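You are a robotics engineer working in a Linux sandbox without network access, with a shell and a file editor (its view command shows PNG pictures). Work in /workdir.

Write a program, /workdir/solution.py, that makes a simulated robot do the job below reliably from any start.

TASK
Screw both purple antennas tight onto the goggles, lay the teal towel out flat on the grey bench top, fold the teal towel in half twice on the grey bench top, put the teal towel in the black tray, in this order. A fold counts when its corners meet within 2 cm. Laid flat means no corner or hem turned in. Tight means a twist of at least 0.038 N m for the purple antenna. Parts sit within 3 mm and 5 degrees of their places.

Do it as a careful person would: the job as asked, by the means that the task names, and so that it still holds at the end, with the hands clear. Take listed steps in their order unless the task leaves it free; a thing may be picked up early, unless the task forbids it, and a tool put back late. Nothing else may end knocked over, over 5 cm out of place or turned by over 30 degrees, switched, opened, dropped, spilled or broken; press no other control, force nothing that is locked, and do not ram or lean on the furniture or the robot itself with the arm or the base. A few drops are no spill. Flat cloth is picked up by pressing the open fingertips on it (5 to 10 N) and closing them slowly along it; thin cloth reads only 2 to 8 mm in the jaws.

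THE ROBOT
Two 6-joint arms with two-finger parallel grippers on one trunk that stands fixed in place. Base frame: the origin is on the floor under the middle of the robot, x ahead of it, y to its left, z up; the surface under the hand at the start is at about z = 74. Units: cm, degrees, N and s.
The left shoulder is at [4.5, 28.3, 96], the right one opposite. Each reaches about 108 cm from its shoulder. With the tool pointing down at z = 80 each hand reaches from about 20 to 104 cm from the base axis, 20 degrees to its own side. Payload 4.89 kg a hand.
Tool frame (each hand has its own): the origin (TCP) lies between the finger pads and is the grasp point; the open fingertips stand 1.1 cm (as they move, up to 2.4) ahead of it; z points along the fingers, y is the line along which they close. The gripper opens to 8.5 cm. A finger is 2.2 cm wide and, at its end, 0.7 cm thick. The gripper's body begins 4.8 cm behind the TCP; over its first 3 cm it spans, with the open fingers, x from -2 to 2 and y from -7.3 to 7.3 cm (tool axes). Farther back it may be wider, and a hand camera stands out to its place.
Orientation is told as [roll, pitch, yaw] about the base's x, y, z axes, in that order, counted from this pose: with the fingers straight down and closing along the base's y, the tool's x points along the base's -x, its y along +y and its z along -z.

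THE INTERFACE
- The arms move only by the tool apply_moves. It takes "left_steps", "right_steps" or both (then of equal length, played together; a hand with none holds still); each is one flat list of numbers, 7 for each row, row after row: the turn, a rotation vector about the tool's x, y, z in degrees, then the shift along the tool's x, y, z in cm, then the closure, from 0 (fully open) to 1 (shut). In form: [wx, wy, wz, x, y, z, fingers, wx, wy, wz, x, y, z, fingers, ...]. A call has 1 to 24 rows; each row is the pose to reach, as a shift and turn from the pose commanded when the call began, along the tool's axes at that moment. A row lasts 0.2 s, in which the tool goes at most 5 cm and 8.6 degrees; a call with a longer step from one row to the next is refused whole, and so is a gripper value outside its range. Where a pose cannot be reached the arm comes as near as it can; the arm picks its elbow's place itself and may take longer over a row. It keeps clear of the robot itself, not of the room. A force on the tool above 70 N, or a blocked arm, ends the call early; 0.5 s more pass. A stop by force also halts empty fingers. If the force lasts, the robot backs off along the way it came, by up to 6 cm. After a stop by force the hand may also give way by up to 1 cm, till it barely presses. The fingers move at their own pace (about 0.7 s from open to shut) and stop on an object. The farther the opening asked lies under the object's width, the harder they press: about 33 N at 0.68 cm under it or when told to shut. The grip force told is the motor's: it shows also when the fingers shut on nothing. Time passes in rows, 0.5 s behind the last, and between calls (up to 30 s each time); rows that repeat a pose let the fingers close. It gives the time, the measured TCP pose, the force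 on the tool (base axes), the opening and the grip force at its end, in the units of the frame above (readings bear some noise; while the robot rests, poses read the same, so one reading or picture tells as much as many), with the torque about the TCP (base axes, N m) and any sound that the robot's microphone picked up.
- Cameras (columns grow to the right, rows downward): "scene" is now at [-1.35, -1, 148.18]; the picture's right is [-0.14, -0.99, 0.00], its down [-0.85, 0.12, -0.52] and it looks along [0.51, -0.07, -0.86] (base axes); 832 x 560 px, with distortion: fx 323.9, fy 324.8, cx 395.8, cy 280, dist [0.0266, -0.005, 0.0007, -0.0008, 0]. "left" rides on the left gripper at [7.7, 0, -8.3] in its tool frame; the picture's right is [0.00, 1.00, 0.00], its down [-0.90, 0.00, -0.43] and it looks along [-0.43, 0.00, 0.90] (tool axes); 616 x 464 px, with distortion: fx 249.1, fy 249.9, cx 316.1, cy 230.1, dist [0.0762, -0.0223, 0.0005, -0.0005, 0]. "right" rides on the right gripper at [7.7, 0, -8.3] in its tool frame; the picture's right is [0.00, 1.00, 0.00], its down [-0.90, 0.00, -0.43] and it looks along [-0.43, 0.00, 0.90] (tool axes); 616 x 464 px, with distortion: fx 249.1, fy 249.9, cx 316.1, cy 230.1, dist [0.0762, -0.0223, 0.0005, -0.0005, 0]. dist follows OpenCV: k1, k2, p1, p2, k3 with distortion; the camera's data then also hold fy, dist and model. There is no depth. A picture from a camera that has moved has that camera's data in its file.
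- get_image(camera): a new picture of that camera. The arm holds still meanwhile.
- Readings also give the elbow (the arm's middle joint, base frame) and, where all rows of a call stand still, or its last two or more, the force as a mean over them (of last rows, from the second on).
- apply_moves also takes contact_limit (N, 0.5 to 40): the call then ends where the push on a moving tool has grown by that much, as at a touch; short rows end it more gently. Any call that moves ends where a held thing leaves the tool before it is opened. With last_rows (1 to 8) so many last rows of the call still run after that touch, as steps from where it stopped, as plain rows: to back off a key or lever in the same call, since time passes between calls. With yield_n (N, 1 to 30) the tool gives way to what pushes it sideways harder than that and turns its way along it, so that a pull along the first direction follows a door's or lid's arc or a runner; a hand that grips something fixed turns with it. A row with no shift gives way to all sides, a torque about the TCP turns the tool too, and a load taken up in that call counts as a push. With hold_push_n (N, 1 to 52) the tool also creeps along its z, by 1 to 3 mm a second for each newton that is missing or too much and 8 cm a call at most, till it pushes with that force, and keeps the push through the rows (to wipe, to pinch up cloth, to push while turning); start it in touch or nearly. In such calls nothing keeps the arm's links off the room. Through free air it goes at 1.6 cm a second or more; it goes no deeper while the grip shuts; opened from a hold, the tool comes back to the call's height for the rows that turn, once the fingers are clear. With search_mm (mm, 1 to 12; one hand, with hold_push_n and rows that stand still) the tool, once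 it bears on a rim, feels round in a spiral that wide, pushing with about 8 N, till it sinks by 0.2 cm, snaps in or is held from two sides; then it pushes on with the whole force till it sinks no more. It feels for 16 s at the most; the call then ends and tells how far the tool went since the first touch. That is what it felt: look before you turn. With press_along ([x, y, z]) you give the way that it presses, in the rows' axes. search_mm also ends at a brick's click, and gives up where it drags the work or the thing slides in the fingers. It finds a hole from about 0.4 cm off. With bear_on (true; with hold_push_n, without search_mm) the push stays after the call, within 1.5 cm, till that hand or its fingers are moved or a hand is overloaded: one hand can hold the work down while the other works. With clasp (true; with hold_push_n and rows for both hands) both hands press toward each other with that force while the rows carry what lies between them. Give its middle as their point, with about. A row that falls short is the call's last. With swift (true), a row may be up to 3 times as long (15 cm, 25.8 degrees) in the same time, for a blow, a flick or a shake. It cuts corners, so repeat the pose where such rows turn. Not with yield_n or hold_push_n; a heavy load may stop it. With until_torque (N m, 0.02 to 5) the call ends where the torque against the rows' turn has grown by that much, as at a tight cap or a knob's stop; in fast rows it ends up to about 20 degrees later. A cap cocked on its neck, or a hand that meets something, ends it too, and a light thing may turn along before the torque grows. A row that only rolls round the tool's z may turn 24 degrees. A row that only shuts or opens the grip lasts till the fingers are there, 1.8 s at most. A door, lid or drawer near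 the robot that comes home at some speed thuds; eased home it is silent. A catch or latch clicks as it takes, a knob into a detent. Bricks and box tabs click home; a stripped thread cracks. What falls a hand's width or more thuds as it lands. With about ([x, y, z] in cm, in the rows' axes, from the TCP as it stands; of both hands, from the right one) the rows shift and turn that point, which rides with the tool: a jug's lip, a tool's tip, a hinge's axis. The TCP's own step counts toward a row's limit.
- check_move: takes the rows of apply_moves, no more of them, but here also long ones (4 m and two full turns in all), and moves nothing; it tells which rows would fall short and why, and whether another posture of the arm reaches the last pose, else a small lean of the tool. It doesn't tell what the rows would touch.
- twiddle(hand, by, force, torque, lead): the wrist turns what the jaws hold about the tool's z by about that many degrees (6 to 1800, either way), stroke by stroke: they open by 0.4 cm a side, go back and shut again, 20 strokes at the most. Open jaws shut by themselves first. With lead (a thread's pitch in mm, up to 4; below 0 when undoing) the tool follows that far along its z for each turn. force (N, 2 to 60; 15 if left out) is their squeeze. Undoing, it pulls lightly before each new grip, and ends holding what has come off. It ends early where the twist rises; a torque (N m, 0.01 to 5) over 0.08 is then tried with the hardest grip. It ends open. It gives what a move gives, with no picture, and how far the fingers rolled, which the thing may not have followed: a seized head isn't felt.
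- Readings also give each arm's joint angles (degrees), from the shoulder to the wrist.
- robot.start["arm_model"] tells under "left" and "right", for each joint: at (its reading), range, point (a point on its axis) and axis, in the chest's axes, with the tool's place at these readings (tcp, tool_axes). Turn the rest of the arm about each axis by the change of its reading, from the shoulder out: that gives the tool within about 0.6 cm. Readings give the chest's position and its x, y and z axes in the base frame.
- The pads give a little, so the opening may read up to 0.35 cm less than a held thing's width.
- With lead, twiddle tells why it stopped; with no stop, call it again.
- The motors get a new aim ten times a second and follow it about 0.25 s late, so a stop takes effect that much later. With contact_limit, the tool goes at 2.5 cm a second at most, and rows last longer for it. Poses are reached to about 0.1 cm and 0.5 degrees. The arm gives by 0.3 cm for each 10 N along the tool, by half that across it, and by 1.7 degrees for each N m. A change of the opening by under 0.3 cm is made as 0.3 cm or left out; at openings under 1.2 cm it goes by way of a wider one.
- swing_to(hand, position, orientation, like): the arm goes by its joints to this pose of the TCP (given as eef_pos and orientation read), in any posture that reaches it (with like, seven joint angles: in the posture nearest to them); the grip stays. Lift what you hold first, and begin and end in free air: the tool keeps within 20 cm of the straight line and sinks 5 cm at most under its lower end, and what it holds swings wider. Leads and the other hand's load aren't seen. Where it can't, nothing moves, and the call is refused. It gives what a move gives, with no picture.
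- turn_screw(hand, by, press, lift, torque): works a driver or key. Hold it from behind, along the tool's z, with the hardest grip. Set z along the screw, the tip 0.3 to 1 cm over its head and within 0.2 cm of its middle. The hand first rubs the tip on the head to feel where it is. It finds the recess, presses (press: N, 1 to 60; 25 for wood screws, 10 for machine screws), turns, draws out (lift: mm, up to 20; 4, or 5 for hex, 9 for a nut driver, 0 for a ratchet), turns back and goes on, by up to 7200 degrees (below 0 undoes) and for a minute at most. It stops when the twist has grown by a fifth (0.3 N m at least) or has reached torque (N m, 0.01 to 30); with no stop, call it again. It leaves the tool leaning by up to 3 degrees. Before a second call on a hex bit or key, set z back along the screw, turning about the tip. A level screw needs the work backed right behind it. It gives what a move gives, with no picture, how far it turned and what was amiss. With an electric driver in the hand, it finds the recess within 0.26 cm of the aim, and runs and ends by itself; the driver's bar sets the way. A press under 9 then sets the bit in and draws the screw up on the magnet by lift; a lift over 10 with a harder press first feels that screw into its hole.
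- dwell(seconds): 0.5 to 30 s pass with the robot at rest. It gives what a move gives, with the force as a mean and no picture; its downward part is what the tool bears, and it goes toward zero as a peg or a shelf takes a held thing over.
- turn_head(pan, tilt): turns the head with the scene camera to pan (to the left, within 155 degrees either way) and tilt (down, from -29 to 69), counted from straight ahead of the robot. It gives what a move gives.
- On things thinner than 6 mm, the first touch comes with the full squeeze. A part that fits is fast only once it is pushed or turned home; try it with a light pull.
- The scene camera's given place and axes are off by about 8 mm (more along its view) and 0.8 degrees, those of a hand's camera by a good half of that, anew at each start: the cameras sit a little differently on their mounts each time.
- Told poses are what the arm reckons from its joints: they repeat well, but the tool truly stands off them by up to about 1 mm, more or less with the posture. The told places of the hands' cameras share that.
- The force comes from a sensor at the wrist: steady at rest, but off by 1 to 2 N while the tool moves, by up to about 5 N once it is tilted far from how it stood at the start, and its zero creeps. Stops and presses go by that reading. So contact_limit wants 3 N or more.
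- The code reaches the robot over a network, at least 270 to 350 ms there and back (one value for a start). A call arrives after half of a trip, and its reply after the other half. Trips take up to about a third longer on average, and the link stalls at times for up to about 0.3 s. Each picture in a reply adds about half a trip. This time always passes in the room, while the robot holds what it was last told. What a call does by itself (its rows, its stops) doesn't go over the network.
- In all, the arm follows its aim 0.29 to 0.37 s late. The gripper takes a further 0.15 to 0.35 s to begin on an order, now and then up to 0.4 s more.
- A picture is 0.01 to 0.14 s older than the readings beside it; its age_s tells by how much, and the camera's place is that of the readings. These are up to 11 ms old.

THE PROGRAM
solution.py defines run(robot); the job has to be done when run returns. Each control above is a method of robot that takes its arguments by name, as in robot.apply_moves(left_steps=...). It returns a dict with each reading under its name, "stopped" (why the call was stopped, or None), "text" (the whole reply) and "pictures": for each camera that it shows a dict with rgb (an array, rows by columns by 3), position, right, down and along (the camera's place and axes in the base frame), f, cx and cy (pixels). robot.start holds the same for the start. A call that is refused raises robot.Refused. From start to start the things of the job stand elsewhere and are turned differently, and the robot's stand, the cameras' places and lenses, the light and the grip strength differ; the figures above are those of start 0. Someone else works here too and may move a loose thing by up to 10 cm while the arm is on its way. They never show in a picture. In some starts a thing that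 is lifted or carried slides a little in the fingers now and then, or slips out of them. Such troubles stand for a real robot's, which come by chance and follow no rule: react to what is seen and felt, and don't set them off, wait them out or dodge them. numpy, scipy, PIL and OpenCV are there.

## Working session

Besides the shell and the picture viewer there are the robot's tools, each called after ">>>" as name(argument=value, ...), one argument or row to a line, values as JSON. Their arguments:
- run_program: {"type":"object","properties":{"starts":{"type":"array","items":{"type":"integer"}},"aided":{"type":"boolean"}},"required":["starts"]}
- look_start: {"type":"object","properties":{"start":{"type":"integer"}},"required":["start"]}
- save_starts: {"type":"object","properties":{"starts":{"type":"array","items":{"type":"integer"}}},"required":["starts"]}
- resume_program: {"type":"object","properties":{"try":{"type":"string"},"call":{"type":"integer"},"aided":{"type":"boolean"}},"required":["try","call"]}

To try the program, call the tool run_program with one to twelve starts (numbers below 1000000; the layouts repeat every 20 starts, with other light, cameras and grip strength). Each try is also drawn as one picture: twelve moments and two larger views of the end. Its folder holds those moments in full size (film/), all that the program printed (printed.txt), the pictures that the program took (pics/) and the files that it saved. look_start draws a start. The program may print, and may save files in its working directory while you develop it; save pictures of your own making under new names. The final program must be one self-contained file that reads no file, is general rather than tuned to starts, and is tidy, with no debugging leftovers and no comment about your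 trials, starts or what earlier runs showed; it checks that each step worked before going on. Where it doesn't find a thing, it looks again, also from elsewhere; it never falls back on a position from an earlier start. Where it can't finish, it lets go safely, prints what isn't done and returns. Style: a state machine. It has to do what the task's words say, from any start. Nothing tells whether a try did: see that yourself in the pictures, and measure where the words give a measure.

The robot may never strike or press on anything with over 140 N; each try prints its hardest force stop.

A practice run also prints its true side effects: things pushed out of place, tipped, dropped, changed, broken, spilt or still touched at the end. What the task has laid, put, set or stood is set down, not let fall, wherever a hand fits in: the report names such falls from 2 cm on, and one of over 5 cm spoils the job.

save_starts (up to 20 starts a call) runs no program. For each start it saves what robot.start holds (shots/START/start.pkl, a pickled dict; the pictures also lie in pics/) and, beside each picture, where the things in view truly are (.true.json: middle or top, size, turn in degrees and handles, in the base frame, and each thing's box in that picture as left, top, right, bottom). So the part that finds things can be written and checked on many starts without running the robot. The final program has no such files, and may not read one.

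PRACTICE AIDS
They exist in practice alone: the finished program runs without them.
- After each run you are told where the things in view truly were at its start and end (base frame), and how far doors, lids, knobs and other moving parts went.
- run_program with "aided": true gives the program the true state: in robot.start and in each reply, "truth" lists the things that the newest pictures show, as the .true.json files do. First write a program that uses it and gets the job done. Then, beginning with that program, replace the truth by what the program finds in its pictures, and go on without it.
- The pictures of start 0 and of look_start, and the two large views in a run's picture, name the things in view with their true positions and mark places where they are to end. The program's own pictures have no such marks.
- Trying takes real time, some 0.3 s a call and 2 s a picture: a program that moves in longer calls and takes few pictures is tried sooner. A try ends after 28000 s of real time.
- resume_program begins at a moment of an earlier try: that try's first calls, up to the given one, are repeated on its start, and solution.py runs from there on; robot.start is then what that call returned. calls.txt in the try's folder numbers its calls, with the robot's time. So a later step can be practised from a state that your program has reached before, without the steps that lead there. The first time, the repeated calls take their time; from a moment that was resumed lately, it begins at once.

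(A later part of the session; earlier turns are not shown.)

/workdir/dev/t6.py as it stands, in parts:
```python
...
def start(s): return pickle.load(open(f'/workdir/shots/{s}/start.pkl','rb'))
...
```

```bash
cd /workdir && cat src/f_antenna.py; cat runs/061*/log.txt | cut -c1-200; cat dev/e44.py
```

```text
# ---------------------------------------------------------------- handling the antennas

class Antenna:
    """A loose antenna: the middles of its cap and of its nut, and the views that showed them."""

    def __init__(self, cap, nut, views):
        self.cap, self.nut, self.views = cap, nut, views
        self.axis = unit(cap - nut)
        self.bearing = azimuth(self.axis)
        self.slope = float(np.degrees(np.arcsin(self.axis[2])))

    def clutter(self, z):
        """The places round it that neither view shows as bare bench."""
        places = grid(self.cap[:2], 8.0, 0.1).reshape(-1, 2)
        bare = np.any([view.look_up(view.clutter(), places, z + 0.3) < 0.5 for view in self.views], axis=0)
        along, across = ((places - self.cap[:2]) @ heading(self.bearing + angle) for angle in (0.0, 90.0))
        own = (along < 1.45) & (along > -norm((self.cap - self.nut)[:2]) - 1.15) & (np.abs(across) < 1.15)
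        return places[~bare & ~own]

    def grips(self, z):
        """Ways to take it from above as (place, yaw, opening), those that leave the fingers most room first."""
        way, aside = heading(self.bearing), heading(self.bearing + 90.0)
        choices = [(self.cap[:2] + slide * way + shift * aside, self.bearing + skew, 3.1,
                    0.3 * abs(slide) + 0.6 * abs(shift) + 0.012 * abs(skew))
                   for slide in (0.0, 0.4, -0.4, 0.8) for shift in (0.0, 0.35, -0.35) for skew in (0, 15, -15, 30, -30)]
        if abs(self.slope) < 15.0:
            choices += [(self.cap[:2] - 1.3 * way + shift * aside, self.bearing + 90.0, ANTENNA_LENGTH + 1.4, 0.45 + 0.6 * abs(shift))
                        for shift in (0.0, 0.35, -0.35)]
        clutter = self.clutter(z)

        def merit(choice):
            place, yaw, opening, cost = choice
            beyond = np.abs((clutter - place) @ np.array([heading(yaw), heading(yaw + 90.0)]).T) - (PAD_HALF_WIDTH, opening / 2 + 0.8)
            gaps = np.linalg.norm(np.maximum(beyond, 0.0), axis=1)
            return gaps.min(initial=0.8) - min(0.01 * np.sum(gaps == 0), 2.0) - cost

        return [choice[:3] for choice in sorted(choices, key=merit, reverse=True)]


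class AntennaWork:
    """Brings an antenna to a free spot, stands it on its nut, takes it from above and screws it onto a stud."""

    LAID_BEARING = 90.0
    CARRY = 10.5
    GRIP_OVER_FOOT = 5.0

    def __init__(self, arms, site):
        self.arms, self.site, self.spot = arms, site, site.free_spot()

    def lift(self, height):
        aim = self.arms.aim[RIGHT]
        self.arms.move({RIGHT: aim.but(at(aim.position, max(aim.position[2], self.site.z + height)))})

    def look_twice(self, place, height, opening, wrist_turns):
        """Two views from opposite sides; the errors of the camera's mount cancel between them."""
        arms, views = self.arms, []
        for wrist_turn in wrist_turns:
            position = at(place, self.site.z + height)
            arms.move({RIGHT: arms.upright(RIGHT, position, arms.facing(RIGHT, position) + wrist_turn, opening)})
            views.append(arms.view(RIGHT))
        return views

    def examine(self, place, attempt=0):
        """The loose antenna at about this place, or None."""
        arms, z = self.arms, self.site.z
        first = 90.0 + (0.0, 60.0, -60.0)[attempt % 3]
        turns = sorted((first, first - 180.0), key=lambda t: abs(t - arms.wrist_turn(RIGHT, arms.aim[RIGHT].position, arms.yaw(RIGHT))))
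        views = self.look_twice(place, 13.0, JAW_MAX, turns)
        caps = [cap for cap in sightings(views, "purple") if norm(cap[:2] - place) < 4.0 and -1.0 < cap[2] - z < 7.0]
        if not caps:
            return None
        cap = min(caps, key=lambda cap: norm(cap[:2] - place) + 0.3 * abs(cap[2] - z))
        nuts = sightings(views, "gold")
        if cap[2] - z > 2.6 and any(norm((nut - cap)[:2]) < 0.7 for nut in nuts):
            log("EXAM stands", cap.round(2), ants(arms))  # dev
            return Antenna(at(cap, z + CAP_OVER_FOOT), at(cap, z + CAP_OVER_FOOT - CAP_TO_NUT), views)
        nut = min(nuts, key=lambda nut: abs(norm(nut - cap) - CAP_TO_NUT), default=None)
        log("EXAM", cap.round(2), None if nut is None else nut.round(2), ants(arms))  # dev
        if nut is None or abs(norm(nut - cap) - CAP_TO_NUT) > 1.0:
            return None
        low = min(cap[2] - CAP_WIDTH / 2, nut[2] - 0.65)
        settle = (z - low) * UP if low < z + 1.2 else 0.0
        return Antenna(cap + settle, nut + settle, views)

    def close_on(self, *widths):
        """Shut the jaws gently and make sure that they hold something of one of these widths."""
        self.arms.jaws({RIGHT: min(widths[0], self.arms.aim[RIGHT].opening) - 0.7}, rows=4)
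        self.arms.jaws({RIGHT: 0.0})
        log("  closed", brief(self.arms, RIGHT))  # dev
        self.confirm(*widths)

    def confirm(self, *widths):
        if not any(-0.45 < self.arms.width(RIGHT) - width < 0.5 for width in widths):
            raise Setback("the antenna is not in the fingers")

    def set_down(self, pose, opening):
        """Lower what is held till it meets the bench, at about this pose, and let go."""
        arms = self.arms
        arms.move({RIGHT: [pose.but(at(pose.position, arms.aim[RIGHT].position[2])), pose.but(shift=1.0 * UP)]}, step=3.5)
        held = arms.holds(RIGHT)
        if not arms.touch(RIGHT, 2.0) or not held:
            raise Setback("the antenna was not set down")
        log("  set down %.2f" % (arms.measured(RIGHT).position[2] - pose.position[2]), brief(arms, RIGHT))  # dev
        arms.jaws({RIGHT: arms.width(RIGHT)})
        arms.jaws({RIGHT: opening}, rows=6)
        self.lift(13.0)

    def fetch(self, antenna, attempt):
        """Take a lying antenna from above and lay it down at the free spot, turned for the next grip."""
        arms, z = self.arms, self.site.z
        grips = antenna.grips(z)
        place, yaw, opening = grips[(0, 0, 6, 15, 30)[attempt % 5]]
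        endwise = opening > ANTENNA_LENGTH
        turning = wrap(self.LAID_BEARING - antenna.bearing if endwise else self.LAID_BEARING - yaw)
        yaw, turning = min(((yaw + flip, turning - share * turning) for flip in (0.0, 180.0) for share in (0.0, 0.5)),
                           key=lambda choice: max(abs(arms.wrist_turn(RIGHT, place, choice[0])),
                                                  abs(arms.wrist_turn(RIGHT, self.spot, sum(choice))), 160.0))
        axes = arms.upright(RIGHT, at(place, z + 3.0), yaw, opening).axes
        tips = at(place, max(antenna.cap[2] - CAP_WIDTH / 2, z) + 0.25)
        grip = Pose(tips - tip_length(opening - 1.4) * axes[:, 2] + PAD_HALF_WIDTH * abs(axes[2, 0]) * UP
                    + opening / 2 * abs(axes[2, 1]) * UP, axes, opening)
        log("FETCH", (place - antenna.cap[:2]).round(1), "skew %.0f open %.1f slope %.0f" % (wrap(yaw - antenna.bearing, 180), opening, antenna.slope))  # dev
        arms.move({RIGHT: [grip.but(grip.position - run * axes[:, 2]) for run in (10.0, 6.0)]})
        if arms.play(arms.paths({RIGHT: grip}, 0.5), contact_limit=4.0):
            if arms.measured(RIGHT).position[2] > grip.position[2] + 0.6:
                raise Setback("the fingers met something beside the antenna")
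            arms.move({RIGHT: arms.aim[RIGHT].but(shift=0.15 * UP)})
        width = ANTENNA_LENGTH if endwise else CAP_WIDTH
        self.close_on(width)
        grip = arms.aim[RIGHT]
        self.lift(self.CARRY + TIP_SHUT)
        self.confirm(width)
        level = turn(np.cross(UP, antenna.axis), antenna.slope * (abs(antenna.slope) > 15.0))
        swing = turn(UP, turning) @ level
        self.set_down(Pose(at(self.spot, z + CAP_WIDTH / 2) + swing @ (grip.position - antenna.cap), swing @ grip.axes, 0.0),
                      width + 1.8)

    def ready_to_stand(self, antenna):
        return (norm(antenna.cap[:2] - self.spot) < 3.5 and abs(antenna.slope) < 15.0
                and abs(wrap(antenna.bearing - self.LAID_BEARING)) < 30.0)

    def stand(self, antenna):
        """Take the cap with the fingers slanting toward the nut, turn the antenna upright and stand it on the spot."""
        arms, z = self.arms, self.site.z
        axes = attitude(antenna.bearing, 45.0, antenna.bearing + 180.0)
        grip = Pose(at(antenna.cap, z + 0.25) - axes @ (-PAD_HALF_WIDTH, 0.0, TIP_SHUT), axes, 3.6)
        arms.move({RIGHT: [grip.but(shift=9.0 * UP), grip.but(shift=2.0 * UP)]})
        if arms.play(arms.paths({RIGHT: grip}, 0.5), contact_limit=4.0):
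            arms.move({RIGHT: arms.aim[RIGHT].but(shift=0.2 * UP)})
        self.close_on(CAP_WIDTH)
        grip = arms.measured(RIGHT, 0.0)
        swing = turn(np.cross(at(heading(antenna.bearing), 0.0), UP), 90.0 - LYING_SLOPE)
        upright = Pose(at(self.spot, z + CAP_OVER_FOOT) + swing @ (grip.position - at(antenna.cap, z + CAP_WIDTH / 2)),
                       swing @ grip.axes, 0.0)
        arms.move({RIGHT: [grip.but(shift=4.0 * UP), upright.but(shift=3.0 * UP)]})
        self.confirm(CAP_WIDTH)
        self.set_down(upright, 4.4)

    def nut_in_hand(self, view):
        """Where the held antenna's nut shows in the tool frame, taken to lie midway along the pads."""
        pose, spots = self.arms.measured(RIGHT), view.spots("gold", 60, 320)
        if not spots:
            raise Setback("the antenna's nut cannot be seen in the hand")
        eye, rays = pose.axes.T @ (view.position - pose.position), view.rays(spots) @ pose.axes
        return min(eye - rays * eye[0] / rays[:, :1], key=lambda point: norm(point - (0.0, 0.0, self.GRIP_OVER_FOOT - 0.8)))

    def take_upright(self, antenna):
        """Take a standing antenna from above; returns where its foot is in the tool frame."""
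        arms = self.arms
        foot = antenna.cap - CAP_OVER_FOOT * UP
        grip = Pose(foot + self.GRIP_OVER_FOOT * UP, attitude(arms.yaw(RIGHT)), 3.4)
        arms.move({RIGHT: grip.but(shift=3.5 * UP)})
        if arms.play(arms.paths({RIGHT: grip}, 0.5), contact_limit=4.0):
            raise Setback("the fingers met the standing antenna")
        self.centre(np.array([0.0, 0.0, self.GRIP_OVER_FOOT]), foot)
        self.close_on(CAP_WIDTH)
        pose = arms.measured(RIGHT)
        return pose.axes.T @ (foot - pose.position) * (1.0, 0.0, 1.0)

    def centre(self, point, place):
        """Bring a point of the tool frame right over a place."""
        arms = self.arms
        for _ in range(3):
            pose = arms.measured(RIGHT)
            off = (place - pose.position - pose.axes @ point)[:2]
            if norm(off) < 0.04:
                return
            arms.move({RIGHT: arms.aim[RIGHT].but(shift=at(off, 0.0))})

    def locate_stud(self, nut):
        """The exact place of a bare stud; nut is where the held antenna's nut showed at first."""
        site = self.site
        self.lift(self.CARRY + self.GRIP_OVER_FOOT)
        for attempt in range(3):
            if attempt:
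                site.goggles = site.search("the goggles", lambda view: find_goggles(view, site.z), site.goggles.middle, 26.0)
            for stud in site.goggles.bare[:1]:
                views = self.look_twice(stud, STUD_TOP + self.GRIP_OVER_FOOT + 5.0, 0.0, (-15.0, 165.0))
                self.confirm(CAP_WIDTH)
                log("  nut", nut.round(2), self.nut_in_hand(views[-1]).round(2))  # dev
                if norm(self.nut_in_hand(views[-1]) - nut) > 0.4:
                    raise Setback("the antenna has slid in the fingers")
                for point in sightings(views, "gold"):
                    if norm(point[:2] - stud) < 2.5 and abs(point[2] - site.z - STUD_TOP + 0.5) < 1.2:
                        log("STUD", point.round(2), true_studs(self.arms))  # dev
                        return point[:2]
        raise Setback("no bare stud can be seen")

    def seat(self, stud, foot, nut):
        """Set the held antenna's nut over a stud; foot and nut are its places in the tool frame."""
        arms, top = self.arms, self.site.z + STUD_TOP
        axes = attitude(arms.yaw(RIGHT))
        arms.move({RIGHT: Pose(at(stud, top + 0.7) - axes @ foot, axes, 0.0)}, step=2.0)
        self.centre(foot, stud)
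        arms.touch(RIGHT, 1.8)
        for feeling in ({}, {"search_mm": 3.0}):
            arms.play({RIGHT: [arms.aim[RIGHT]] * 8}, hold_push_n=5.0, **feeling)
            slid = self.nut_in_hand(arms.view(RIGHT))[2] - nut[2]
            sunk = top - (arms.measured(RIGHT).position[2] - foot[2] - slid)
            log("SEAT sunk %.2f slid %.2f" % (sunk, slid), brief(arms, RIGHT), ants(arms))  # dev
            if 0.3 < sunk < 0.95:
                return
        self.unscrew()
        raise Setback("the nut did not go over the stud")

    def locate_seated(self, stud):
        """The antenna that stands on the stud at about this place."""
        height = self.site.z + SEATED_FOOT + CAP_OVER_FOOT
        views = self.look_twice(stud, SEATED_FOOT + 13.0, JAW_MAX, (-15.0, 165.0))
        for cap in sightings(views, "purple"):
            if norm(cap[:2] - stud) < 2.5 and abs(cap[2] - height) < 1.5:
                return Antenna(at(cap, height), at(cap, height - CAP_TO_NUT), views)
        raise Setback("no antenna stands on the stud")

    # Screwing.

    def twist(self):
        return self.arms.reading["right_torque"][2]

    def roll(self, angles, **options):
        """Turn the held antenna in, bearing down so that the goggles stay put; returns why that ended early."""
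        aim = self.arms.aim[RIGHT]
        rows = [aim.but(axes=aim.axes @ turn(UP, angle)) for angle in angles]
        return self.arms.play({RIGHT: rows}, hold_push_n=4.0, **options)

    def tighten(self, idle):
        """Turn on in small steps till the twist stands well over the idle reading; returns whether it did."""
        twists = [0.0]
        for _ in range(5):
            self.roll((3.0, 6.0, 7.0, 7.0, 7.0))
            twists.append(self.twist() - idle)
            if np.mean(twists[-2:]) > TIGHT_TWIST:
                log("TIGHT", np.round(twists, 3), ants(self.arms))  # dev
                return True
        log("NOT TIGHT", np.round(twists, 3), ants(self.arms))  # dev
        return False

    def screw(self):
        """Run the seated antenna down in long strokes and tighten it."""
        arms, idle = self.arms, [self.twist()]
        for _ in range(7):
            tight = self.roll(np.linspace(12.0, 288.0, 24), until_torque=0.04) and self.tighten(np.mean(idle))
            log("  stroke", brief(arms, RIGHT)[:110], arms.reading["right_torque"], ants(arms))  # dev
            arms.jaws({RIGHT: 3.0})
            if tight:
                self.lift(STUD_TOP + self.CARRY)
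                return
            idle.append(self.twist())
            aim = arms.aim[RIGHT]
            back = arms.wrist_turn(RIGHT, aim.position, arms.yaw(RIGHT)) - 165.0
            arms.move({RIGHT: aim.but(axes=aim.axes @ turn(UP, back))})
            idle.append(self.twist())
            self.close_on(CAP_WIDTH)
            idle.append(self.twist())
        self.unscrew()
        raise Setback("the antenna does not come tight")

    def unscrew(self):
        """Undo whatever thread has caught, so that the antenna can be lifted without the goggles."""
        self.arms.note(self.arms.robot.twiddle(hand=RIGHT, by=-1400.0, lead=-THREAD_LEAD_MM), [RIGHT])

    def let_go(self):
        """Put what the hand may hold down at the free spot, and rise with open jaws."""
        arms, z = self.arms, self.site.z
        if arms.holds(RIGHT):
            self.lift(self.CARRY + self.GRIP_OVER_FOOT)
            arms.move({RIGHT: [arms.aim[RIGHT].but(at(self.spot, z + height)) for height in (self.CARRY + self.GRIP_OVER_FOOT, 7.0)]})
            arms.touch(RIGHT, 5.0)
        arms.jaws({RIGHT: min(arms.width(RIGHT) + 1.5, JAW_MAX)}, rows=4)
        self.lift(14.0)
mount left [ 0.77  0.01 -1.24  0.1   0.02  0.43] 0.5666666666666667
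LOOK [54.8 22. ] ([[47.1, 0.4, 74.6], [47.1, 0.9, 75.1], [47.7, 43.5, 75.6], [47.9, 44.2, 74.3]], 0.51, 76.1)
START C(0.2 0.2 0.3) D(-0.5 0.0 1.6) B(-43.1 0.6 1.1) A(-43.6 0.7 0.6) max 43.8 (0.51, 76.1) F 0.5
  press ['0.28 3.6', '0.28 5.0']
  press ['0.16 5.5', '0.23 7.5']
GRIP C(-0.1 0.0 0.3) D(-0.8 0.0 1.6) B(-40.7 0.9 4.5) A(-40.5 0.6 2.7) max 40.6 (0.48, 78.9) F 2.0
   tips -40.1 3.0 3.1 w 0.83 0.44
   tip [-1.6 -0. ]
UNDER C(-0.0 -0.3 0.3) D(-0.7 -0.2 1.6) B(-9.3 2.7 11.9) A(-9.3 2.5 9.9) max 9.8 (0.27, 86.1) F 1.3
LAID C(0.4 -0.3 0.3) D(-0.4 -0.3 1.7) B(-3.0 1.1 3.7) A(-3.0 0.9 1.7) max 3.6 (0.25, 78.0) F 7.0
OPEN C(0.6 -0.2 0.3) D(-0.0 -0.3 1.5) B(0.9 1.3 3.7) A(0.4 1.0 3.7) max 1.8 (0.26, 77.8) F 1.5
BRUSH C(4.1 -0.2 0.3) D(3.6 -0.3 0.8) B(5.3 1.1 2.1) A(4.9 1.0 2.6) max 2.2 (0.26, 77.7) F 2.0
FOLD2 C(4.1 -0.3 0.3) D(3.6 -0.3 1.3) B(5.4 1.0 2.2) A(5.0 1.0 2.7) max 2.2 (0.26, 77.7) F 1.2
def run(robot):
    job, A, site, W = setup(robot, 38.5, 0.0, 35.0)
    t = W.look(np.array([56.0, 22.0]))
    P = dict(inset=2.0, rinset=2.0, splay={LEFT: 20, RIGHT: 6}, depth=3.6, tilt=6.0, fixed=1.0, push=6.0, lean=0, end=-2.5, low=1.6, open=3.5, off=2.0, brush=1.6, drag=21)
    try: g, _, _ = classic2(W, t, P)
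    except Setback as e: log("SETBACK", e); g = np.array([48, 25.0])
    A.move({LEFT: A.upright(LEFT, at(g + (3, -8), 96), 0, 8.5)}); A.view(LEFT)
```

```bash
cd /workdir && diff dev/g_towel_056.py src/g_towel.py; ls runs | tail -40; nproc
```

```text
17d16
<         self.outward = dict.fromkeys(HANDS, 0.0)
69c68
<     def gather(self, spots, axes, opening, drifts):
---
>     def gather(self, spots, axes, opening):
75,76c74
<             if not arms.play({hand: [fingertips_at(spot + at((opening - before) / 2 * drifts[hand], 0.22 * (width == 0)),
<                                                    axes[hand] @ turn(UP, roll), before, width)
---
>             if not arms.play({hand: [fingertips_at(spot + 0.22 * (width == 0) * UP, axes[hand] @ turn(UP, roll), before, width)
95c93
<     def pinch(self, corners, yaws, layers, bites, leans=None, sweep=False):
---
>     def pinch(self, corners, yaws, layers, bites, leans=None):
101c99
<         opening = min(2 * max(bites.values()) + (-1.2 if sweep else 3.8), JAW_MAX)
---
>         opening = min(2 * max(bites.values()) + 3.8, JAW_MAX)
117d114
<                 self.outward[hand] = -np.sign(axes[hand][:2, 1] @ corner.inward)
119c116
<             if not sweep and any(slide.any() for slide in slides.values()):
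---
>             if any(slide.any() for slide in slides.values()):
122c119
<             self.gather(spots, axes, opening, {hand: sweep * corners[hand].inward for hand in hands})
---
>             self.gather(spots, axes, opening)
138,139c135,136
<     def release(self, hands, opening=4.5, stroke=0.0):
<         """Open and rise; with a stroke the fingers first brush the pinched corners outward."""
---
>     def release(self, hands, opening=4.5):
>         """Open slowly and draw the fingers off along their length."""
141,145c138
<         if stroke:
<             arms.jaws(dict.fromkeys(hands, 1.4))
<         arms.play(arms.paths({hand: arms.aim[hand].but(
<             shift=at(stroke * self.outward[hand] * unit(arms.aim[hand].axes[:2, 1]), -0.3 * bool(stroke)), opening=opening)
<             for hand in hands}, 0.8, least=3))
---
>         arms.jaws(dict.fromkeys(hands, opening), rows=3)
294c287
<         self.release(HANDS, stroke=P["rel"])
---
>         self.release(HANDS)
323c316
<         self.release(HANDS, stroke=P["rel"])
---
>         self.release(HANDS)
350c343
<         self.release(HANDS, stroke=P["rel1"])
---
>         self.release(HANDS)
361c354
<         self.pinch({LEFT: loose}, {LEFT: azimuth(loose.inward)}, 2, {LEFT: P["bite"]}, sweep=P["sweep"])
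---
>         self.pinch({LEFT: loose}, {LEFT: azimuth(loose.inward)}, 2, {LEFT: P["bite"]})
368a362,367
>     def drape_strip(self, home):
>         """Brush the hanging strip onto the bench and come back over it; returns the corners of its lower end."""
>         self.carry([(home + run * self.AHEAD, clearance, 90) for run, clearance in (
>             (-8, TOWEL_LONG + 1), (-6, TOWEL_LONG - 3.5), (6, TOWEL_LONG - 7.5), (28, 23), (40, 15), (32, 16), (24, 13), (19, 9.5))], step=3.0)
>         return self.tips_below(home + 12.0 * self.AHEAD, TOWEL_SHORT / 2, 2)
> 
375c374
<         home = np.array([max(site.front + 6.0, 40.0), max(site.right + 6.0, 10.0)])
---
>         home = np.array([max(site.front + 7.0, 38.0), max(site.right + 6.0, 10.0)])
380,387c379
<         for n, name in enumerate(P["drapes"]):
<             first, out, ret = DRAPES[name]
<             if n: self.carry([(home + 16 * ahead, 25, 90), (home + 10 * ahead, TOWEL_LONG + 3, 90)])
<             self.carry([(home + first * ahead, TOWEL_LONG + 1, 90)], step=2.0); arms.rest(1.0)
<             rep.o = home + (0, self.span / 2); rep("D%s HANG" % name)
<             self.carry([(home + run * ahead, clearance, 90) for run, clearance in out], step=3.0); rep("D%s FAR" % name)
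<             self.carry([(home + run * ahead, clearance, 90) for run, clearance in ret], step=3.0); rep("D%s UNDER" % name)
<         tips = self.tips_below(home + (ret[-1][0] - 9.0) * ahead, TOWEL_SHORT / 2, 2)
---
>         tips = self.drape_strip(home)
394c386
<         self.release([RIGHT], 3.5, P["rel2"] and 1.0)
---
>         self.release([RIGHT], 3.5)
396c388
<         self.release([LEFT], 5.0, P["rel2"])
---
>         self.release([LEFT], 5.0)
055_start0
055_start1
055_start10
055_start11
055_start14
055_start15
055_start17
055_start19
055_start2
055_start6
055_start7
055_start8
056_start0
056_start1
056_start10
056_start13
056_start16
056_start17
056_start19
056_start2
056_start3
056_start6
056_start7
056_start9
057_start0
057_start10
057_start12
057_start13
057_start16
057_start17
057_start2
057_start3
057_start4
057_start6
057_start7
057_start9
058_start10
059_start10
060_start10
061_start10
2
```

```bash
cd /workdir && grep -h -H "^SITE" runs/05[4-7]*/log.txt | sed 's/runs\/0.._//; s/\/log.txt//' | awk '{printf "%s near %.1f right %.1f front %.1f\n",$1,$2,$3,$4}' | sort -t t -k3 -n | uniq -w 8; python3 - <<'E'
import pickle
s=pickle.load(open('shots/0/start.pkl','rb'))
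for h in ('left','right'):
    m=s['arm_model'][h]
    print(h, m if not isinstance(m,dict) else {k:(v if k!='joints' else [(j['at'],j['range']) for j in v]) for k,v in m.items()})
E
cat runs/057_start9/log.txt | cut -c1-220 | head -70
```

```text
start0:SITE near 0.0 right 12.4 front 0.0
start1:SITE near 0.0 right 21.2 front 0.0
start2:SITE near 0.0 right 19.6 front 0.0
start3:SITE near 37.0 right -5.9 front 29.9
start4:SITE near 38.5 right -4.9 front 35.0
start6:SITE near 0.0 right 10.3 front 0.0
start7:SITE near 0.0 right 13.4 front 0.0
start8:SITE near 0.0 right 20.4 front 0.0
start9:SITE near 37.0 right 5.1 front 29.6
start10:SITE near 0.0 right 18.1 front 0.0
start11:SITE near 0.0 right 13.8 front 0.0
start12:SITE near 37.0 right 8.7 front 20.3
start13:SITE near 37.0 right -1.1 front 30.3
start14:SITE near 0.0 right 17.1 front 0.0
start15:SITE near 0.0 right 11.1 front 0.0
start16:SITE near 37.0 right -7.1 front 25.0
start17:SITE near 0.0 right 13.6 front 0.0
start19:SITE near 0.0 right 19.5 front 0.0
left {'at': [6.21, -3.25, 0.0, 99.54, 96.29, 90.0, 6.21], 'range': [[-170.0, 170.0], [-95.0, 112.0], [0.0, 0.0], [2.0, 164.0], [-66.0, 273.0], [-170.0, 170.0], [-175.0, 175.0]], 'point': [[6.0, 42.0, 0.0], [4.51, 28.28, 0.0], [4.51, 28.28, 0.0], [3.53, 41.56, 42.43], [42.27, 37.35, 38.13], [40.89, 24.72, 38.13], [50.83, 23.64, 28.13]], 'axis': [[0.0, 0.0, -1.0], [0.1082, 0.9941, 0.0], [0.0, 0.0, 0.0], [0.1082, 0.9941, 0.0], [-0.1082, -0.9941, 0.0], [0.9941, -0.1082, -0.0001], [0.0001, 0.0, 1.0]], 'slides': [False, False, False, False, False, False, False], 'tcp': [50.83, 23.64, 13.93], 'tool_axes': [[-1.0, 0.0, 0.0001], [0.0, 1.0, 0.0], [-0.0001, 0.0, -1.0]]}
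right {'at': [5.8, -3.62, 0.0, 100.34, 96.69, 90.0, 5.8], 'range': [[-170.0, 170.0], [-95.0, 112.0], [0.0, 0.0], [2.0, 164.0], [-66.0, 273.0], [-170.0, 170.0], [-175.0, 175.0]], 'point': [[6.0, -42.0, 0.0], [4.6, -28.27, 0.0], [4.6, -28.27, 0.0], [3.26, -41.57, 42.42], [41.99, -37.64, 37.83], [40.71, -25.0, 37.83], [50.65, -23.99, 27.82]], 'axis': [[0.0, 0.0, 1.0], [-0.1011, 0.9949, 0.0], [0.0, 0.0, 0.0], [-0.1011, 0.9949, 0.0], [0.1011, -0.9949, 0.0], [-0.9949, -0.1011, 0.0005], [-0.0005, 0.0, -1.0]], 'slides': [False, False, False, False, False, False, False], 'tcp': [50.64, -23.99, 13.62], 'tool_axes': [[-1.0, 0.0, 0.0005], [0.0, 1.0, 0.0], [-0.0005, 0.0, -1.0]]}
{'s': 0.5, 'b': -0.4, 'bite': 2.4, 'across': 1.0, 'along': 1.0, 'slack': 5.0}
STATE prepare t 1
mount left [ 0.69 -0.19 -0.06  0.11  0.06  0.55] 0.5666666666666667
mount right [-0.11  0.59  0.41  0.01 -0.26 -0.44] 0.5333333333333333
SITE 37.0 5.0978239328510035 29.590716595952223 [58.98680813  6.34968383]
STATE spread t 20
LOOK [60.1  9.4] ([[59.6, 10.8, 74.3], [50.8, 0.2, 74.6], [67.2, 10.9, 75.0], [56.1, 22.1, 74.3]], 0.24, 82.4)
SEEN 0 sides [16.8 17.1 14.2 25.5] misfit 2.8 creased 74.0 area 304 []
  press ['0.00 2.9']
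PQ left 0 2 ang 93 w 0.52 along -1.9 lat 0.1 z -1.2 t 40.2
TAIL [54.2 17.5] 70 83 len 48.7 ([[55.4, 40.2, 74.3], [53.6, 16.8, 75.4], [57.0, 47.7, 74.3], [65.2, 66.9, 77.2]], 0.45, 78.6)
  press ['0.00 2.6']
  press ['-0.19 6.4']
PQ right 0 1 ang 70 w 0.44 along -1.5 lat 0.0 z -1.0 t 67.2
TAUT 47.9 -> 48.5 [0.  1.2] [0.52, 0.44]
STATE spread t 82
LOOK [47.1 31. ] ([[60.1, 21.0, 74.3], [34.9, 5.5, 74.3], [58.5, 39.9, 74.7], [35.1, 55.3, 76.3]], 0.58, 76.9)
SEEN 0 sides [23.4 39.2 19.9 49.9] misfit 11.9 creased 38.2 area 730 [1.0]
  press ['0.00 1.3', '0.00 3.4']
  press ['-0.26 5.7', '-0.16 9.1']
PQ right 0 1 ang 99 w 0.60 along -0.2 lat 0.0 z -2.0 t 105.2
PQ left 0 1 ang 42 w 0.20 along 0.3 lat 0.0 z -0.1 t 105.2
TAUT 42.5 -> 43.4 [0.1 0.7 0.7 1.4] [0.16, 0.32]
STATE spread t 123
LOOK [56.  26.7] ([[70.0, 5.3, 74.3], [40.9, 4.8, 74.3], [41.9, 48.7, 74.3], [71.0, 48.0, 74.7]], 0.98, 74.7)
SEEN 0 sides [29.6 42.  29.5 43.6] misfit 1.0 creased 0.0 area 1265 [1.0, 1.0]
STATE fold_once t 128
  press ['0.00 2.3', '0.00 3.4']
  press ['-0.21 8.2', '-0.16 8.3']
PQ left 0 1 ang 90 w 0.44 along -0.3 lat 0.0 z -1.9 t 144.9
PQ right 0 1 ang 90 w 0.20 along -0.1 lat -0.0 z -2.2 t 144.9
TAUT 42.2 -> 42.6 [-0.   0.5  1.9] [0.44, 0.24]
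UNDER Ln(13.8 21.5 7.9) Lf(7.8 21.7 0.3) Rn(13.9 -21.4 7.9) Rf(7.7 -22.0 0.9) m43.9 (0.58, 82.6)
FOLD1 Ln(0.6 21.2 1.5) Lf(0.3 21.1 0.3) Rn(-0.1 -21.4 0.9) Rf(0.3 -22.6 0.8) m43.8 (0.52, 76.0)
LOOK [55.1 26.7] ([[47.7, 5.0, 74.8], [47.3, 6.2, 74.9], [48.0, 48.8, 75.5], [47.7, 48.7, 74.3]], 0.52, 76.0)
SEEN sides [15.1 44.3 15.2 43.8] misfit 0.5 creased 0.0 area 664
STATE fold_again t 166
START C(-0.3 -0.2 0.3) D(-0.2 0.1 1.5) B(-42.8 0.0 0.9) A(-44.0 0.4 0.8) max 43.8 (0.52, 76.0) F 0.9
  press ['0.00 0.2']
  press ['-0.22 3.1']
PQ left 0 2 ang 90 w 0.84 along -1.7 lat 0.1 z -0.4 t 189.1
  press ['0.00 4.0']
PQ right 0 2 ang 90 w 0.72 along 6.6 lat 8.0 z -2.2 t 205.2
GRIP C(-2.0 0.3 0.3) D(-1.9 0.6 1.5) B(-42.8 0.4 2.9) A(-43.4 0.6 2.1) max 41.5 (0.44, 79.8) F 3.5
TAUT 8.8 -> 9.2 [-0.1  0.7  3.1] [0.8, 0.68]
H base C(-5.6 -5.8 9.6) D(-4.8 -5.0 9.8) B(-8.5 -1.1 48.5) A(-9.2 -1.4 47.4) max 5.7 (0.07, 124.1) F 0.9
U base C(12.0 -4.2 1.0) D(13.6 -4.8 0.3) B(18.3 -1.0 11.2) A(17.7 -1.3 10.1) max 7.1 (0.27, 86.7) F 1.7
H twist C(-8.5 -5.4 10.1) D(-5.8 -3.6 9.9) B(-8.0 -1.3 48.5) A(-8.4 -1.7 47.4) max 4.1 (0.07, 124.1) F 0.9
U twist C(11.1 -3.3 0.9) D(12.9 -4.0 0.3) B(18.3 -0.9 11.2) A(17.8 -1.2 10.2) max 7.6 (0.27, 86.7) F 0.5
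H untwist C(-8.6 -4.0 9.0) D(-5.6 -2.6 8.7) B(-9.1 -0.7 48.7) A(-9.8 -0.8 47.7) max 4.6 (0.06, 124.0) F 2.7
U untwist C(11.1 -3.4 1.2) D(12.3 -3.8 0.3) B(18.3 -0.9 11.3) A(17.8 -1.3 10.2) max 7.6 (0.27, 86.7) F 0.0
H fast C(-6.9 -4.5 8.4) D(-5.7 -3.0 8.0) B(-8.6 -1.0 47.6) A(-9.1 -1.5 46.5) max 3.9 (0.06, 123.0) F 0.8
U fast C(11.0 -3.6 0.8) D(13.0 -4.1 0.3) B(18.3 -0.9 11.3) A(17.8 -1.4 10.2) max 7.8 (0.27, 86.7) F 0.1
H tips C(-6.8 -4.5 8.4) D(-5.6 -2.9 7.9) B(-8.5 -1.0 47.6) A(-9.1 -1.5 46.6) max 3.9 (0.06, 123.1) F 0.4
U tips C(20.9 -4.2 0.5) D(22.5 -2.8 0.3) B(18.3 -0.8 11.3) A(17.8 -1.2 10.2) max 5.0 (0.23, 86.7) F 0.2
H reverse C(6.8 -4.4 8.6) D(8.2 -2.4 7.6) B(5.4 -0.9 47.6) A(4.8 -1.3 46.6) max 3.8 (0.07, 123.0) F 0.8
U reverse C(11.8 -3.7 2.0) D(12.3 -3.6 0.3) B(18.3 -0.8 11.3) A(17.8 -1.3 10.3) max 7.1 (0.27, 86.7) F 0.7
H crease C(-13.6 3.3 12.6) D(-9.7 1.2 11.0) B(-8.5 3.2 50.9) A(-9.1 2.8 49.9) max 5.1 (0.08, 126.3) F 0.4
U crease C(12.2 -5.0 2.0) D(12.8 -5.7 0.3) B(18.3 -0.8 11.3) A(17.8 -1.3 10.2) max 7.4 (0.27, 86.7) F 0.7
H loose C(-5.5 -2.6 9.0) D(-0.6 -1.3 9.1) B(-8.5 -4.7 48.3) A(-9.1 -5.2 47.3) max 9.4 (0.09, 126.3) F 1.3
U loose C(10.7 -1.7 1.0) D(15.9 -2.2 1.1) B(18.3 -0.8 11.4) A(17.7 -1.2 10.3) max 7.7 (0.27, 86.7) F 0.5
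H slantL C(-9.0 4.1 8.8) D(-7.0 5.9 7.7) B(-8.6 7.1 47.7) A(-9.1 6.6 46.6) max 3.0 (0.06, 123.1) F 0.9
U slantL C(11.9 -5.5 2.0) D(11.8 -3.8 0.3) B(18.3 -0.8 11.4) A(17.8 -1.2 10.3) max 7.9 (0.27, 86.7) F 0.9
H slantR C(-8.5 -15.6 8.7) D(-6.0 -13.8 7.6) B(-8.5 -12.8 47.7) A(-9.0 -13.3 46.6) max 3.1 (0.07, 123.0) F 0.3
U slantR C(11.2 -4.1 1.9) D(12.4 -4.8 0.3) B(18.3 -0.7 11.4) A(17.7 -1.2 10.3) max 7.9 (0.27, 86.8) F 0.7
H lean C(-9.0 -2.1 8.5) D(-7.0 -0.8 7.5) B(-7.7 -0.9 48.9) A(-8.6 -1.3 48.1) max 2.4 (0.06, 123.8) F 0.5
U lean C(11.3 -2.9 2.0) D(11.3 -2.8 0.4) B(18.4 -0.7 11.5) A(17.8 -1.1 10.3) max 7.4 (0.26, 86.8) F 0.5
H base C(-9.1 -3.8 9.8) D(-6.9 -2.1 8.6) B(-8.5 -0.9 48.8) A(-9.1 -1.3 47.7) max 3.0 (0.06, 124.1) F 0.9
U base C(11.5 -3.3 2.0) D(11.5 -3.0 0.3) B(18.4 -0.7 11.5) A(17.9 -1.2 10.3) max 7.4 (0.27, 86.9) F 0.2
  under [11.8  7.5] [11.4 -6.6] span 9.2
```

```bash
cd /workdir && python3 - <<'E'
import json,glob,numpy as np
for s in range(20):
    th={}
    for f in glob.glob(f'shots/{s}/**/*.true.json',recursive=True):
        d=json.load(open(f)); d=d if isinstance(d,list) else d.get('things',d)
        for o in d: th.setdefault(o['name'],o)
    if s==0: print({k:{a:b for a,b in v.items() if a!='box'} for k,v in th.items()})
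    out=[]
    for k,o in th.items():
        c=o.get('centre') or o.get('top') or o.get('middle')
        if 'antenna' in k or 'towel' in k: continue
        out.append("%s %s %s"%(k[:8],np.round(c[:2],0) if c is not None else None,o.get('yaw')))
    print(s,' | '.join(out))
E
grep -h -H "^SITE" runs/05[67]*/log.txt | cut -c1-80
```

```text
{'video goggles': {'name': 'video goggles', 'centre': [31.5, -10.3, 76.6], 'size': [17.2, 11.9, 5.2], 'yaw': 123.0, 'tilt': 0, 'foot_top_z': [74.0, 79.2]}, 'purple antenna': {'name': 'purple antenna', 'centre': [56.8, -22.8, 74.8], 'size': [1.7, 1.6, 4.6], 'yaw': 45.0, 'tilt': 87, 'foot_top_z': [73.9, 75.7]}, 'teal towel': {'name': 'teal towel', 'centre': [47.5, 4.2, 76.1], 'corners': [[38.9, -5.5, 74.7], [56.9, -2.2, 74.3], [64.9, 5.4, 74.3], [40.1, 15.3, 75.2]], 'top_z': 81.2, 'own_corners': [[45.8, 6.1, 74.3], [38.9, -5.5, 74.7], [64.9, 5.4, 74.3], [40.1, 15.3, 75.2]], 'lies_open': 0.32}, 'grey bench top': {'name': 'grey bench top', 'top': [54.9, 26.0, 74.0], 'size': [164.4, 68.4], 'yaw': -90.0}, 'black tray': {'name': 'black tray', 'top': [38.9, -41.8, 74.4], 'size': [21.0, 28.0], 'yaw': -90.0}, 'antenna holder': {'name': 'antenna holder', 'centre': [48.9, -19.0, 74.9], 'size': [11.0, 4.0, 1.8], 'yaw': -90.0, 'tilt': 0, 'foot_top_z': [74.0, 75.8]}}
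0 video go [ 32. -10.] 123.0 | grey ben [55. 26.] -90.0 | black tr [ 39. -42.] -90.0
1 video go [ 42. -35.] 88.0 | grey ben [60. 11.] -90.0 | black tr [ 44. -57.] -90.0
2 video go [ 50. -10.] -178.0 | grey ben [70. 31.] -90.0 | black tr [ 54. -37.] -90.0
3 video go [ 45. -24.] 64.0 | grey ben [65. 16.] -90.0 | black tr [ 49. -52.] -90.0
4 video go [ 50. -23.] -72.0 | grey ben [70. 16.] -90.0 | black tr [ 54. -52.] -90.0
5 video go [ 36. -14.] 94.0 | grey ben [55. 26.] -90.0 | black tr [ 39. -42.] -90.0
6 video go [ 35. -13.] -1.0 | grey ben [55. 26.] -90.0 | black tr [ 39. -42.] -90.0
7 video go [ 40. -16.] -66.0 | grey ben [65. 21.] -90.0 | black tr [ 49. -47.] -90.0
8 video go [ 44. -14.] 91.0 | grey ben [65. 26.] -90.0 | black tr [ 49. -42.] -90.0
9 video go [ 41. -13.] 125.0 | grey ben [65. 26.] -90.0 | black tr [ 49. -42.] -90.0
10 video go [ 48. -18.] -73.0 | grey ben [70. 21.] -90.0 | black tr [ 54. -47.] -90.0
11 video go [ 46. -28.] -39.0 | grey ben [70. 11.] -90.0 | black tr [ 54. -57.] -90.0
12 video go [ 31. -10.] 79.0 | grey ben [55. 31.] -90.0 | black tr [ 39. -37.] -90.0
13 video go [ 44. -19.] 122.0 | grey ben [65. 21.] -90.0 | black tr [ 49. -47.] -90.0
14 video go [ 50. -27.] 130.0 | grey ben [75. 11.] -90.0 | black tr [ 59. -57.] -90.0
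15 video go [ 32. -14.] 59.0 | grey ben [55. 21.] -90.0 | black tr [ 39. -47.] -90.0
16 video go [ 39. -26.] 105.0 | grey ben [60. 11.] -90.0 | black tr [ 44. -57.] -90.0
17 video go [ 35. -26.] 1.0 | grey ben [60. 21.] -90.0 | black tr [ 44. -47.] -90.0
18 video go [ 54. -29.] -86.0 | grey ben [70. 11.] -90.0 | black tr [ 54. -57.] -90.0
19 video go [56. -4.] 6.0 | grey ben [75. 31.] -90.0 | black tr [ 59. -37.] -90.0
runs/056_start0/log.txt:SITE 37.0 7.567499252886057 19.857660926790302 [47.47190
runs/056_start1/log.txt:SITE 37.0 -16.606288685796088 24.891956607491224 [ 51.36
runs/056_start10/log.txt:SITE 38.52357787237576 0.02071687971989178 35.023577872
runs/056_start13/log.txt:SITE 37.0 -1.0956942722891956 30.313148209762446 [52.73
runs/056_start16/log.txt:SITE 37.0 -7.051926143549807 25.038794206926084 [46.296
runs/056_start17/log.txt:SITE 37.0 -9.100828029911419 24.829140997931894 [51.066
runs/056_start19/log.txt:SITE 43.10746337387631 11.483282967266483 39.6074633738
runs/056_start2/log.txt:SITE 38.34212319680573 5.853855143061762 34.842123196805
runs/056_start3/log.txt:SITE 37.0 -5.888332376594553 29.9350974689018 [62.305369
runs/056_start6/log.txt:SITE 37.0 2.8156660161533447 20.122109853450645 [47.3227
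runs/056_start7/log.txt:SITE 37.0 1.8398935337235756 29.95873214822892 [57.00961
runs/056_start9/log.txt:SITE 37.0 5.182821885629672 29.337112337039123 [60.21490
runs/057_start0/log.txt:SITE 37.0 7.576880821686844 19.833841029945816 [47.44562
runs/057_start10/log.txt:SITE 38.53547376987254 0.023434219575737103 35.03547376
runs/057_start12/log.txt:SITE 37.0 8.709334377855104 20.301296344541857 [50.0850
runs/057_start13/log.txt:SITE 37.0 -1.0725055923860065 30.326270204800153 [52.68
runs/057_start16/log.txt:SITE 37.0 -7.339211508663016 25.453811803516487 [46.019
runs/057_start17/log.txt:SITE 37.0 -9.060463536265743 24.81881977840768 [51.0622
runs/057_start2/log.txt:SITE 38.371892983111366 5.931361242904278 34.87189298311
runs/057_start3/log.txt:SITE 37.0 -5.888499473511349 30.00532595592906 [62.30682
runs/057_start4/log.txt:SITE 38.47857950834915 -4.869452302194805 34.97857950834
runs/057_start6/log.txt:SITE 37.0 2.8205518170793678 20.077924960109875 [47.3501
runs/057_start7/log.txt:SITE 37.0 1.8463415975807447 29.966825202553665 [57.0396
runs/057_start9/log.txt:SITE 37.0 5.0978239328510035 29.590716595952223 [58.9868
```

```bash
cd /workdir && for d in runs/056* runs/057*; do echo "$d $(head -1 $d/log.txt | grep -o "'rel': [0-9.]*")"; grep "^SEEN 0\|^TAUT\|^SETB" $d/log.txt | awk '/^TAUT/{t=$2" "$4; next} /^SETB/{print "    SETBACK",$2,$3,$4,$5,$6; next} {print "   ",t,"|",$0; t=""}' | sed 's/SEEN 0 sides//' | awk '!/area [2-7][0-9][0-9] /' | cut -c1-110; done
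```

```text
runs/056_start0 'rel': 0.0
    42.7 43.6 |  [29.7 41.7 29.2 43.7] misfit 1.6 creased 0.1 area 1253 [1.0, 1.0]
    41.7 42.1 |  [43.6 29.1 41.3 29.5] misfit 1.1 creased 0.1 area 1244 [1.0, 0.75]
    SETBACK a move was stopped: stopped
runs/056_start1 'rel': 0.0
runs/056_start10 'rel': 0.0
    41.8 42.7 |  [29.7 41.1 29.1 43.7] misfit 1.1 creased 0.2 area 1240 [0.95, 0.72]
runs/056_start13 'rel': 0.0
    40.6 42.5 |  [29.5 41.2 28.5 43.7] misfit 1.9 creased 0.0 area 1229 [0.85, 0.65]
    42.2 42.6 |  [29.3 43.4 29.3 41.8] misfit 1.1 creased 0.0 area 1249 [1.0, 1.0]
runs/056_start16 'rel': 2.2
    42.4 43.7 |  [29.3 41.9 29.8 43.6] misfit 1.0 creased 0.1 area 1264 [1.0, 1.0]
runs/056_start17 'rel': 2.2
    42.9 43.7 |  [29.5 42.  29.4 43.7] misfit 1.0 creased 0.0 area 1259 [1.0, 1.0]
runs/056_start19 'rel': 4.0
    41.6 43.0 |  [29.8 41.5 28.9 43.6] misfit 1.4 creased 0.0 area 1247 [1.0, 0.7]
    SETBACK a move was stopped: stopped
     |  [37.2 20.3 42.6 31.6] misfit 7.0 creased 49.2 area 899 [0.72]
    41.3 43.6 |  [37.4 14.4 43.6 31.6] misfit 5.2 creased 47.9 area 847 [0.78]
runs/056_start2 'rel': 4.0
    41.3 42.2 |  [29.5 41.7 28.8 43.1] misfit 1.2 creased 0.0 area 1233 [1.0, 0.45]
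runs/056_start3 'rel': 2.2
    41.6 43.0 |  [29.7 41.2 28.8 43.7] misfit 1.3 creased 0.0 area 1241 [1.0, 0.95]
runs/056_start6 'rel': 2.2
    39.0 41.9 |  [28.6 41.5 29.4 43.7] misfit 2.1 creased 2.9 area 1225 [1.0, 0.53]
    41.4 41.8 |  [28.9 41.2 29.6 43.6] misfit 1.4 creased 1.1 area 1239 [1.0, 0.57]
    SETBACK a move was stopped: stopped
runs/056_start7 'rel': 4.0
    41.8 43.2 |  [29.6 42.  29.  43.7] misfit 1.3 creased 0.0 area 1256 [1.0, 0.95]
runs/056_start9 'rel': 4.0
    42.4 43.7 |  [29.7 42.  28.9 43.6] misfit 1.3 creased 0.0 area 1255 [1.0, 1.0]
runs/057_start0 
    42.5 43.4 |  [29.8 41.1 29.  43.8] misfit 1.9 creased 0.4 area 1243 [1.0, 0.3]
    41.3 42.7 |  [43.6 29.1 42.1 29.9] misfit 0.9 creased 0.5 area 1266 [1.0, 1.0]
runs/057_start10 
    42.1 43.0 |  [29.7 41.3 29.  43.7] misfit 1.1 creased 0.1 area 1240 [0.95, 0.9]
runs/057_start12 
    41.9 42.3 |  [28.6 42.5 29.4 43.4] misfit 1.1 creased 0.4 area 1247 [1.0, 1.0]
runs/057_start13 
    41.4 42.3 |  [29.6 40.6 29.3 43.2] misfit 1.7 creased 0.0 area 1232 [1.0, 0.38]
    41.6 42.0 |  [41.7 29.4 41.6 28.6] misfit 1.9 creased 0.8 area 1201 [1.0, 0.62]
    40.1 40.5 |  [39.7 29.2 43.2 28.3] misfit 2.6 creased 4.9 area 1187 [0.62, 0.47]
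runs/057_start16 
    42.7 44.0 |  [29.5 42.1 29.7 43.7] misfit 0.9 creased 0.0 area 1268 [1.0, 1.0]
runs/057_start17 
    SETBACK a move was stopped: stopped
    40.1 41.0 |  [43.4 28.  40.7 30.2] misfit 1.6 creased 0.0 area 1221 [1.0, 0.4]
runs/057_start2 
    39.7 41.1 |  [43.8 28.5 40.5 30.1] misfit 1.9 creased 2.8 area 1232 [0.6]
runs/057_start3 
    40.4 41.3 |  [44.1 26.2 40.  30.9] misfit 4.5 creased 6.9 area 1196 [0.57, 0.42]
    42.3 42.7 |  [41.6 29.2 43.5 29. ] misfit 1.2 creased 0.0 area 1240 [1.0, 1.0]
runs/057_start4 
    40.1 41.5 |  [42.8 28.9 41.2 30. ] misfit 2.7 creased 1.2 area 1228 [1.0]
    41.2 41.6 |  [43.4 28.7 40.9 29.9] misfit 1.3 creased 0.0 area 1232 [1.0, 0.47]
runs/057_start6 
    40.4 40.8 |  [29.1 40.1 28.6 43.6] misfit 2.7 creased 2.0 area 1202 [0.82, 0.53]
    40.9 40.8 |  [27.9 43.4 30.  40.7] misfit 2.2 creased 12.8 area 1214 [1.0, 0.8]
runs/057_start7 
    42.0 43.4 |  [29.7 41.3 29.2 43.7] misfit 1.3 creased 0.0 area 1252 [1.0, 0.7]
    SETBACK a corner of the towel
runs/057_start9 
    42.5 43.4 |  [29.6 42.  29.5 43.6] misfit 1.0 creased 0.0 area 1265 [1.0, 1.0]
```

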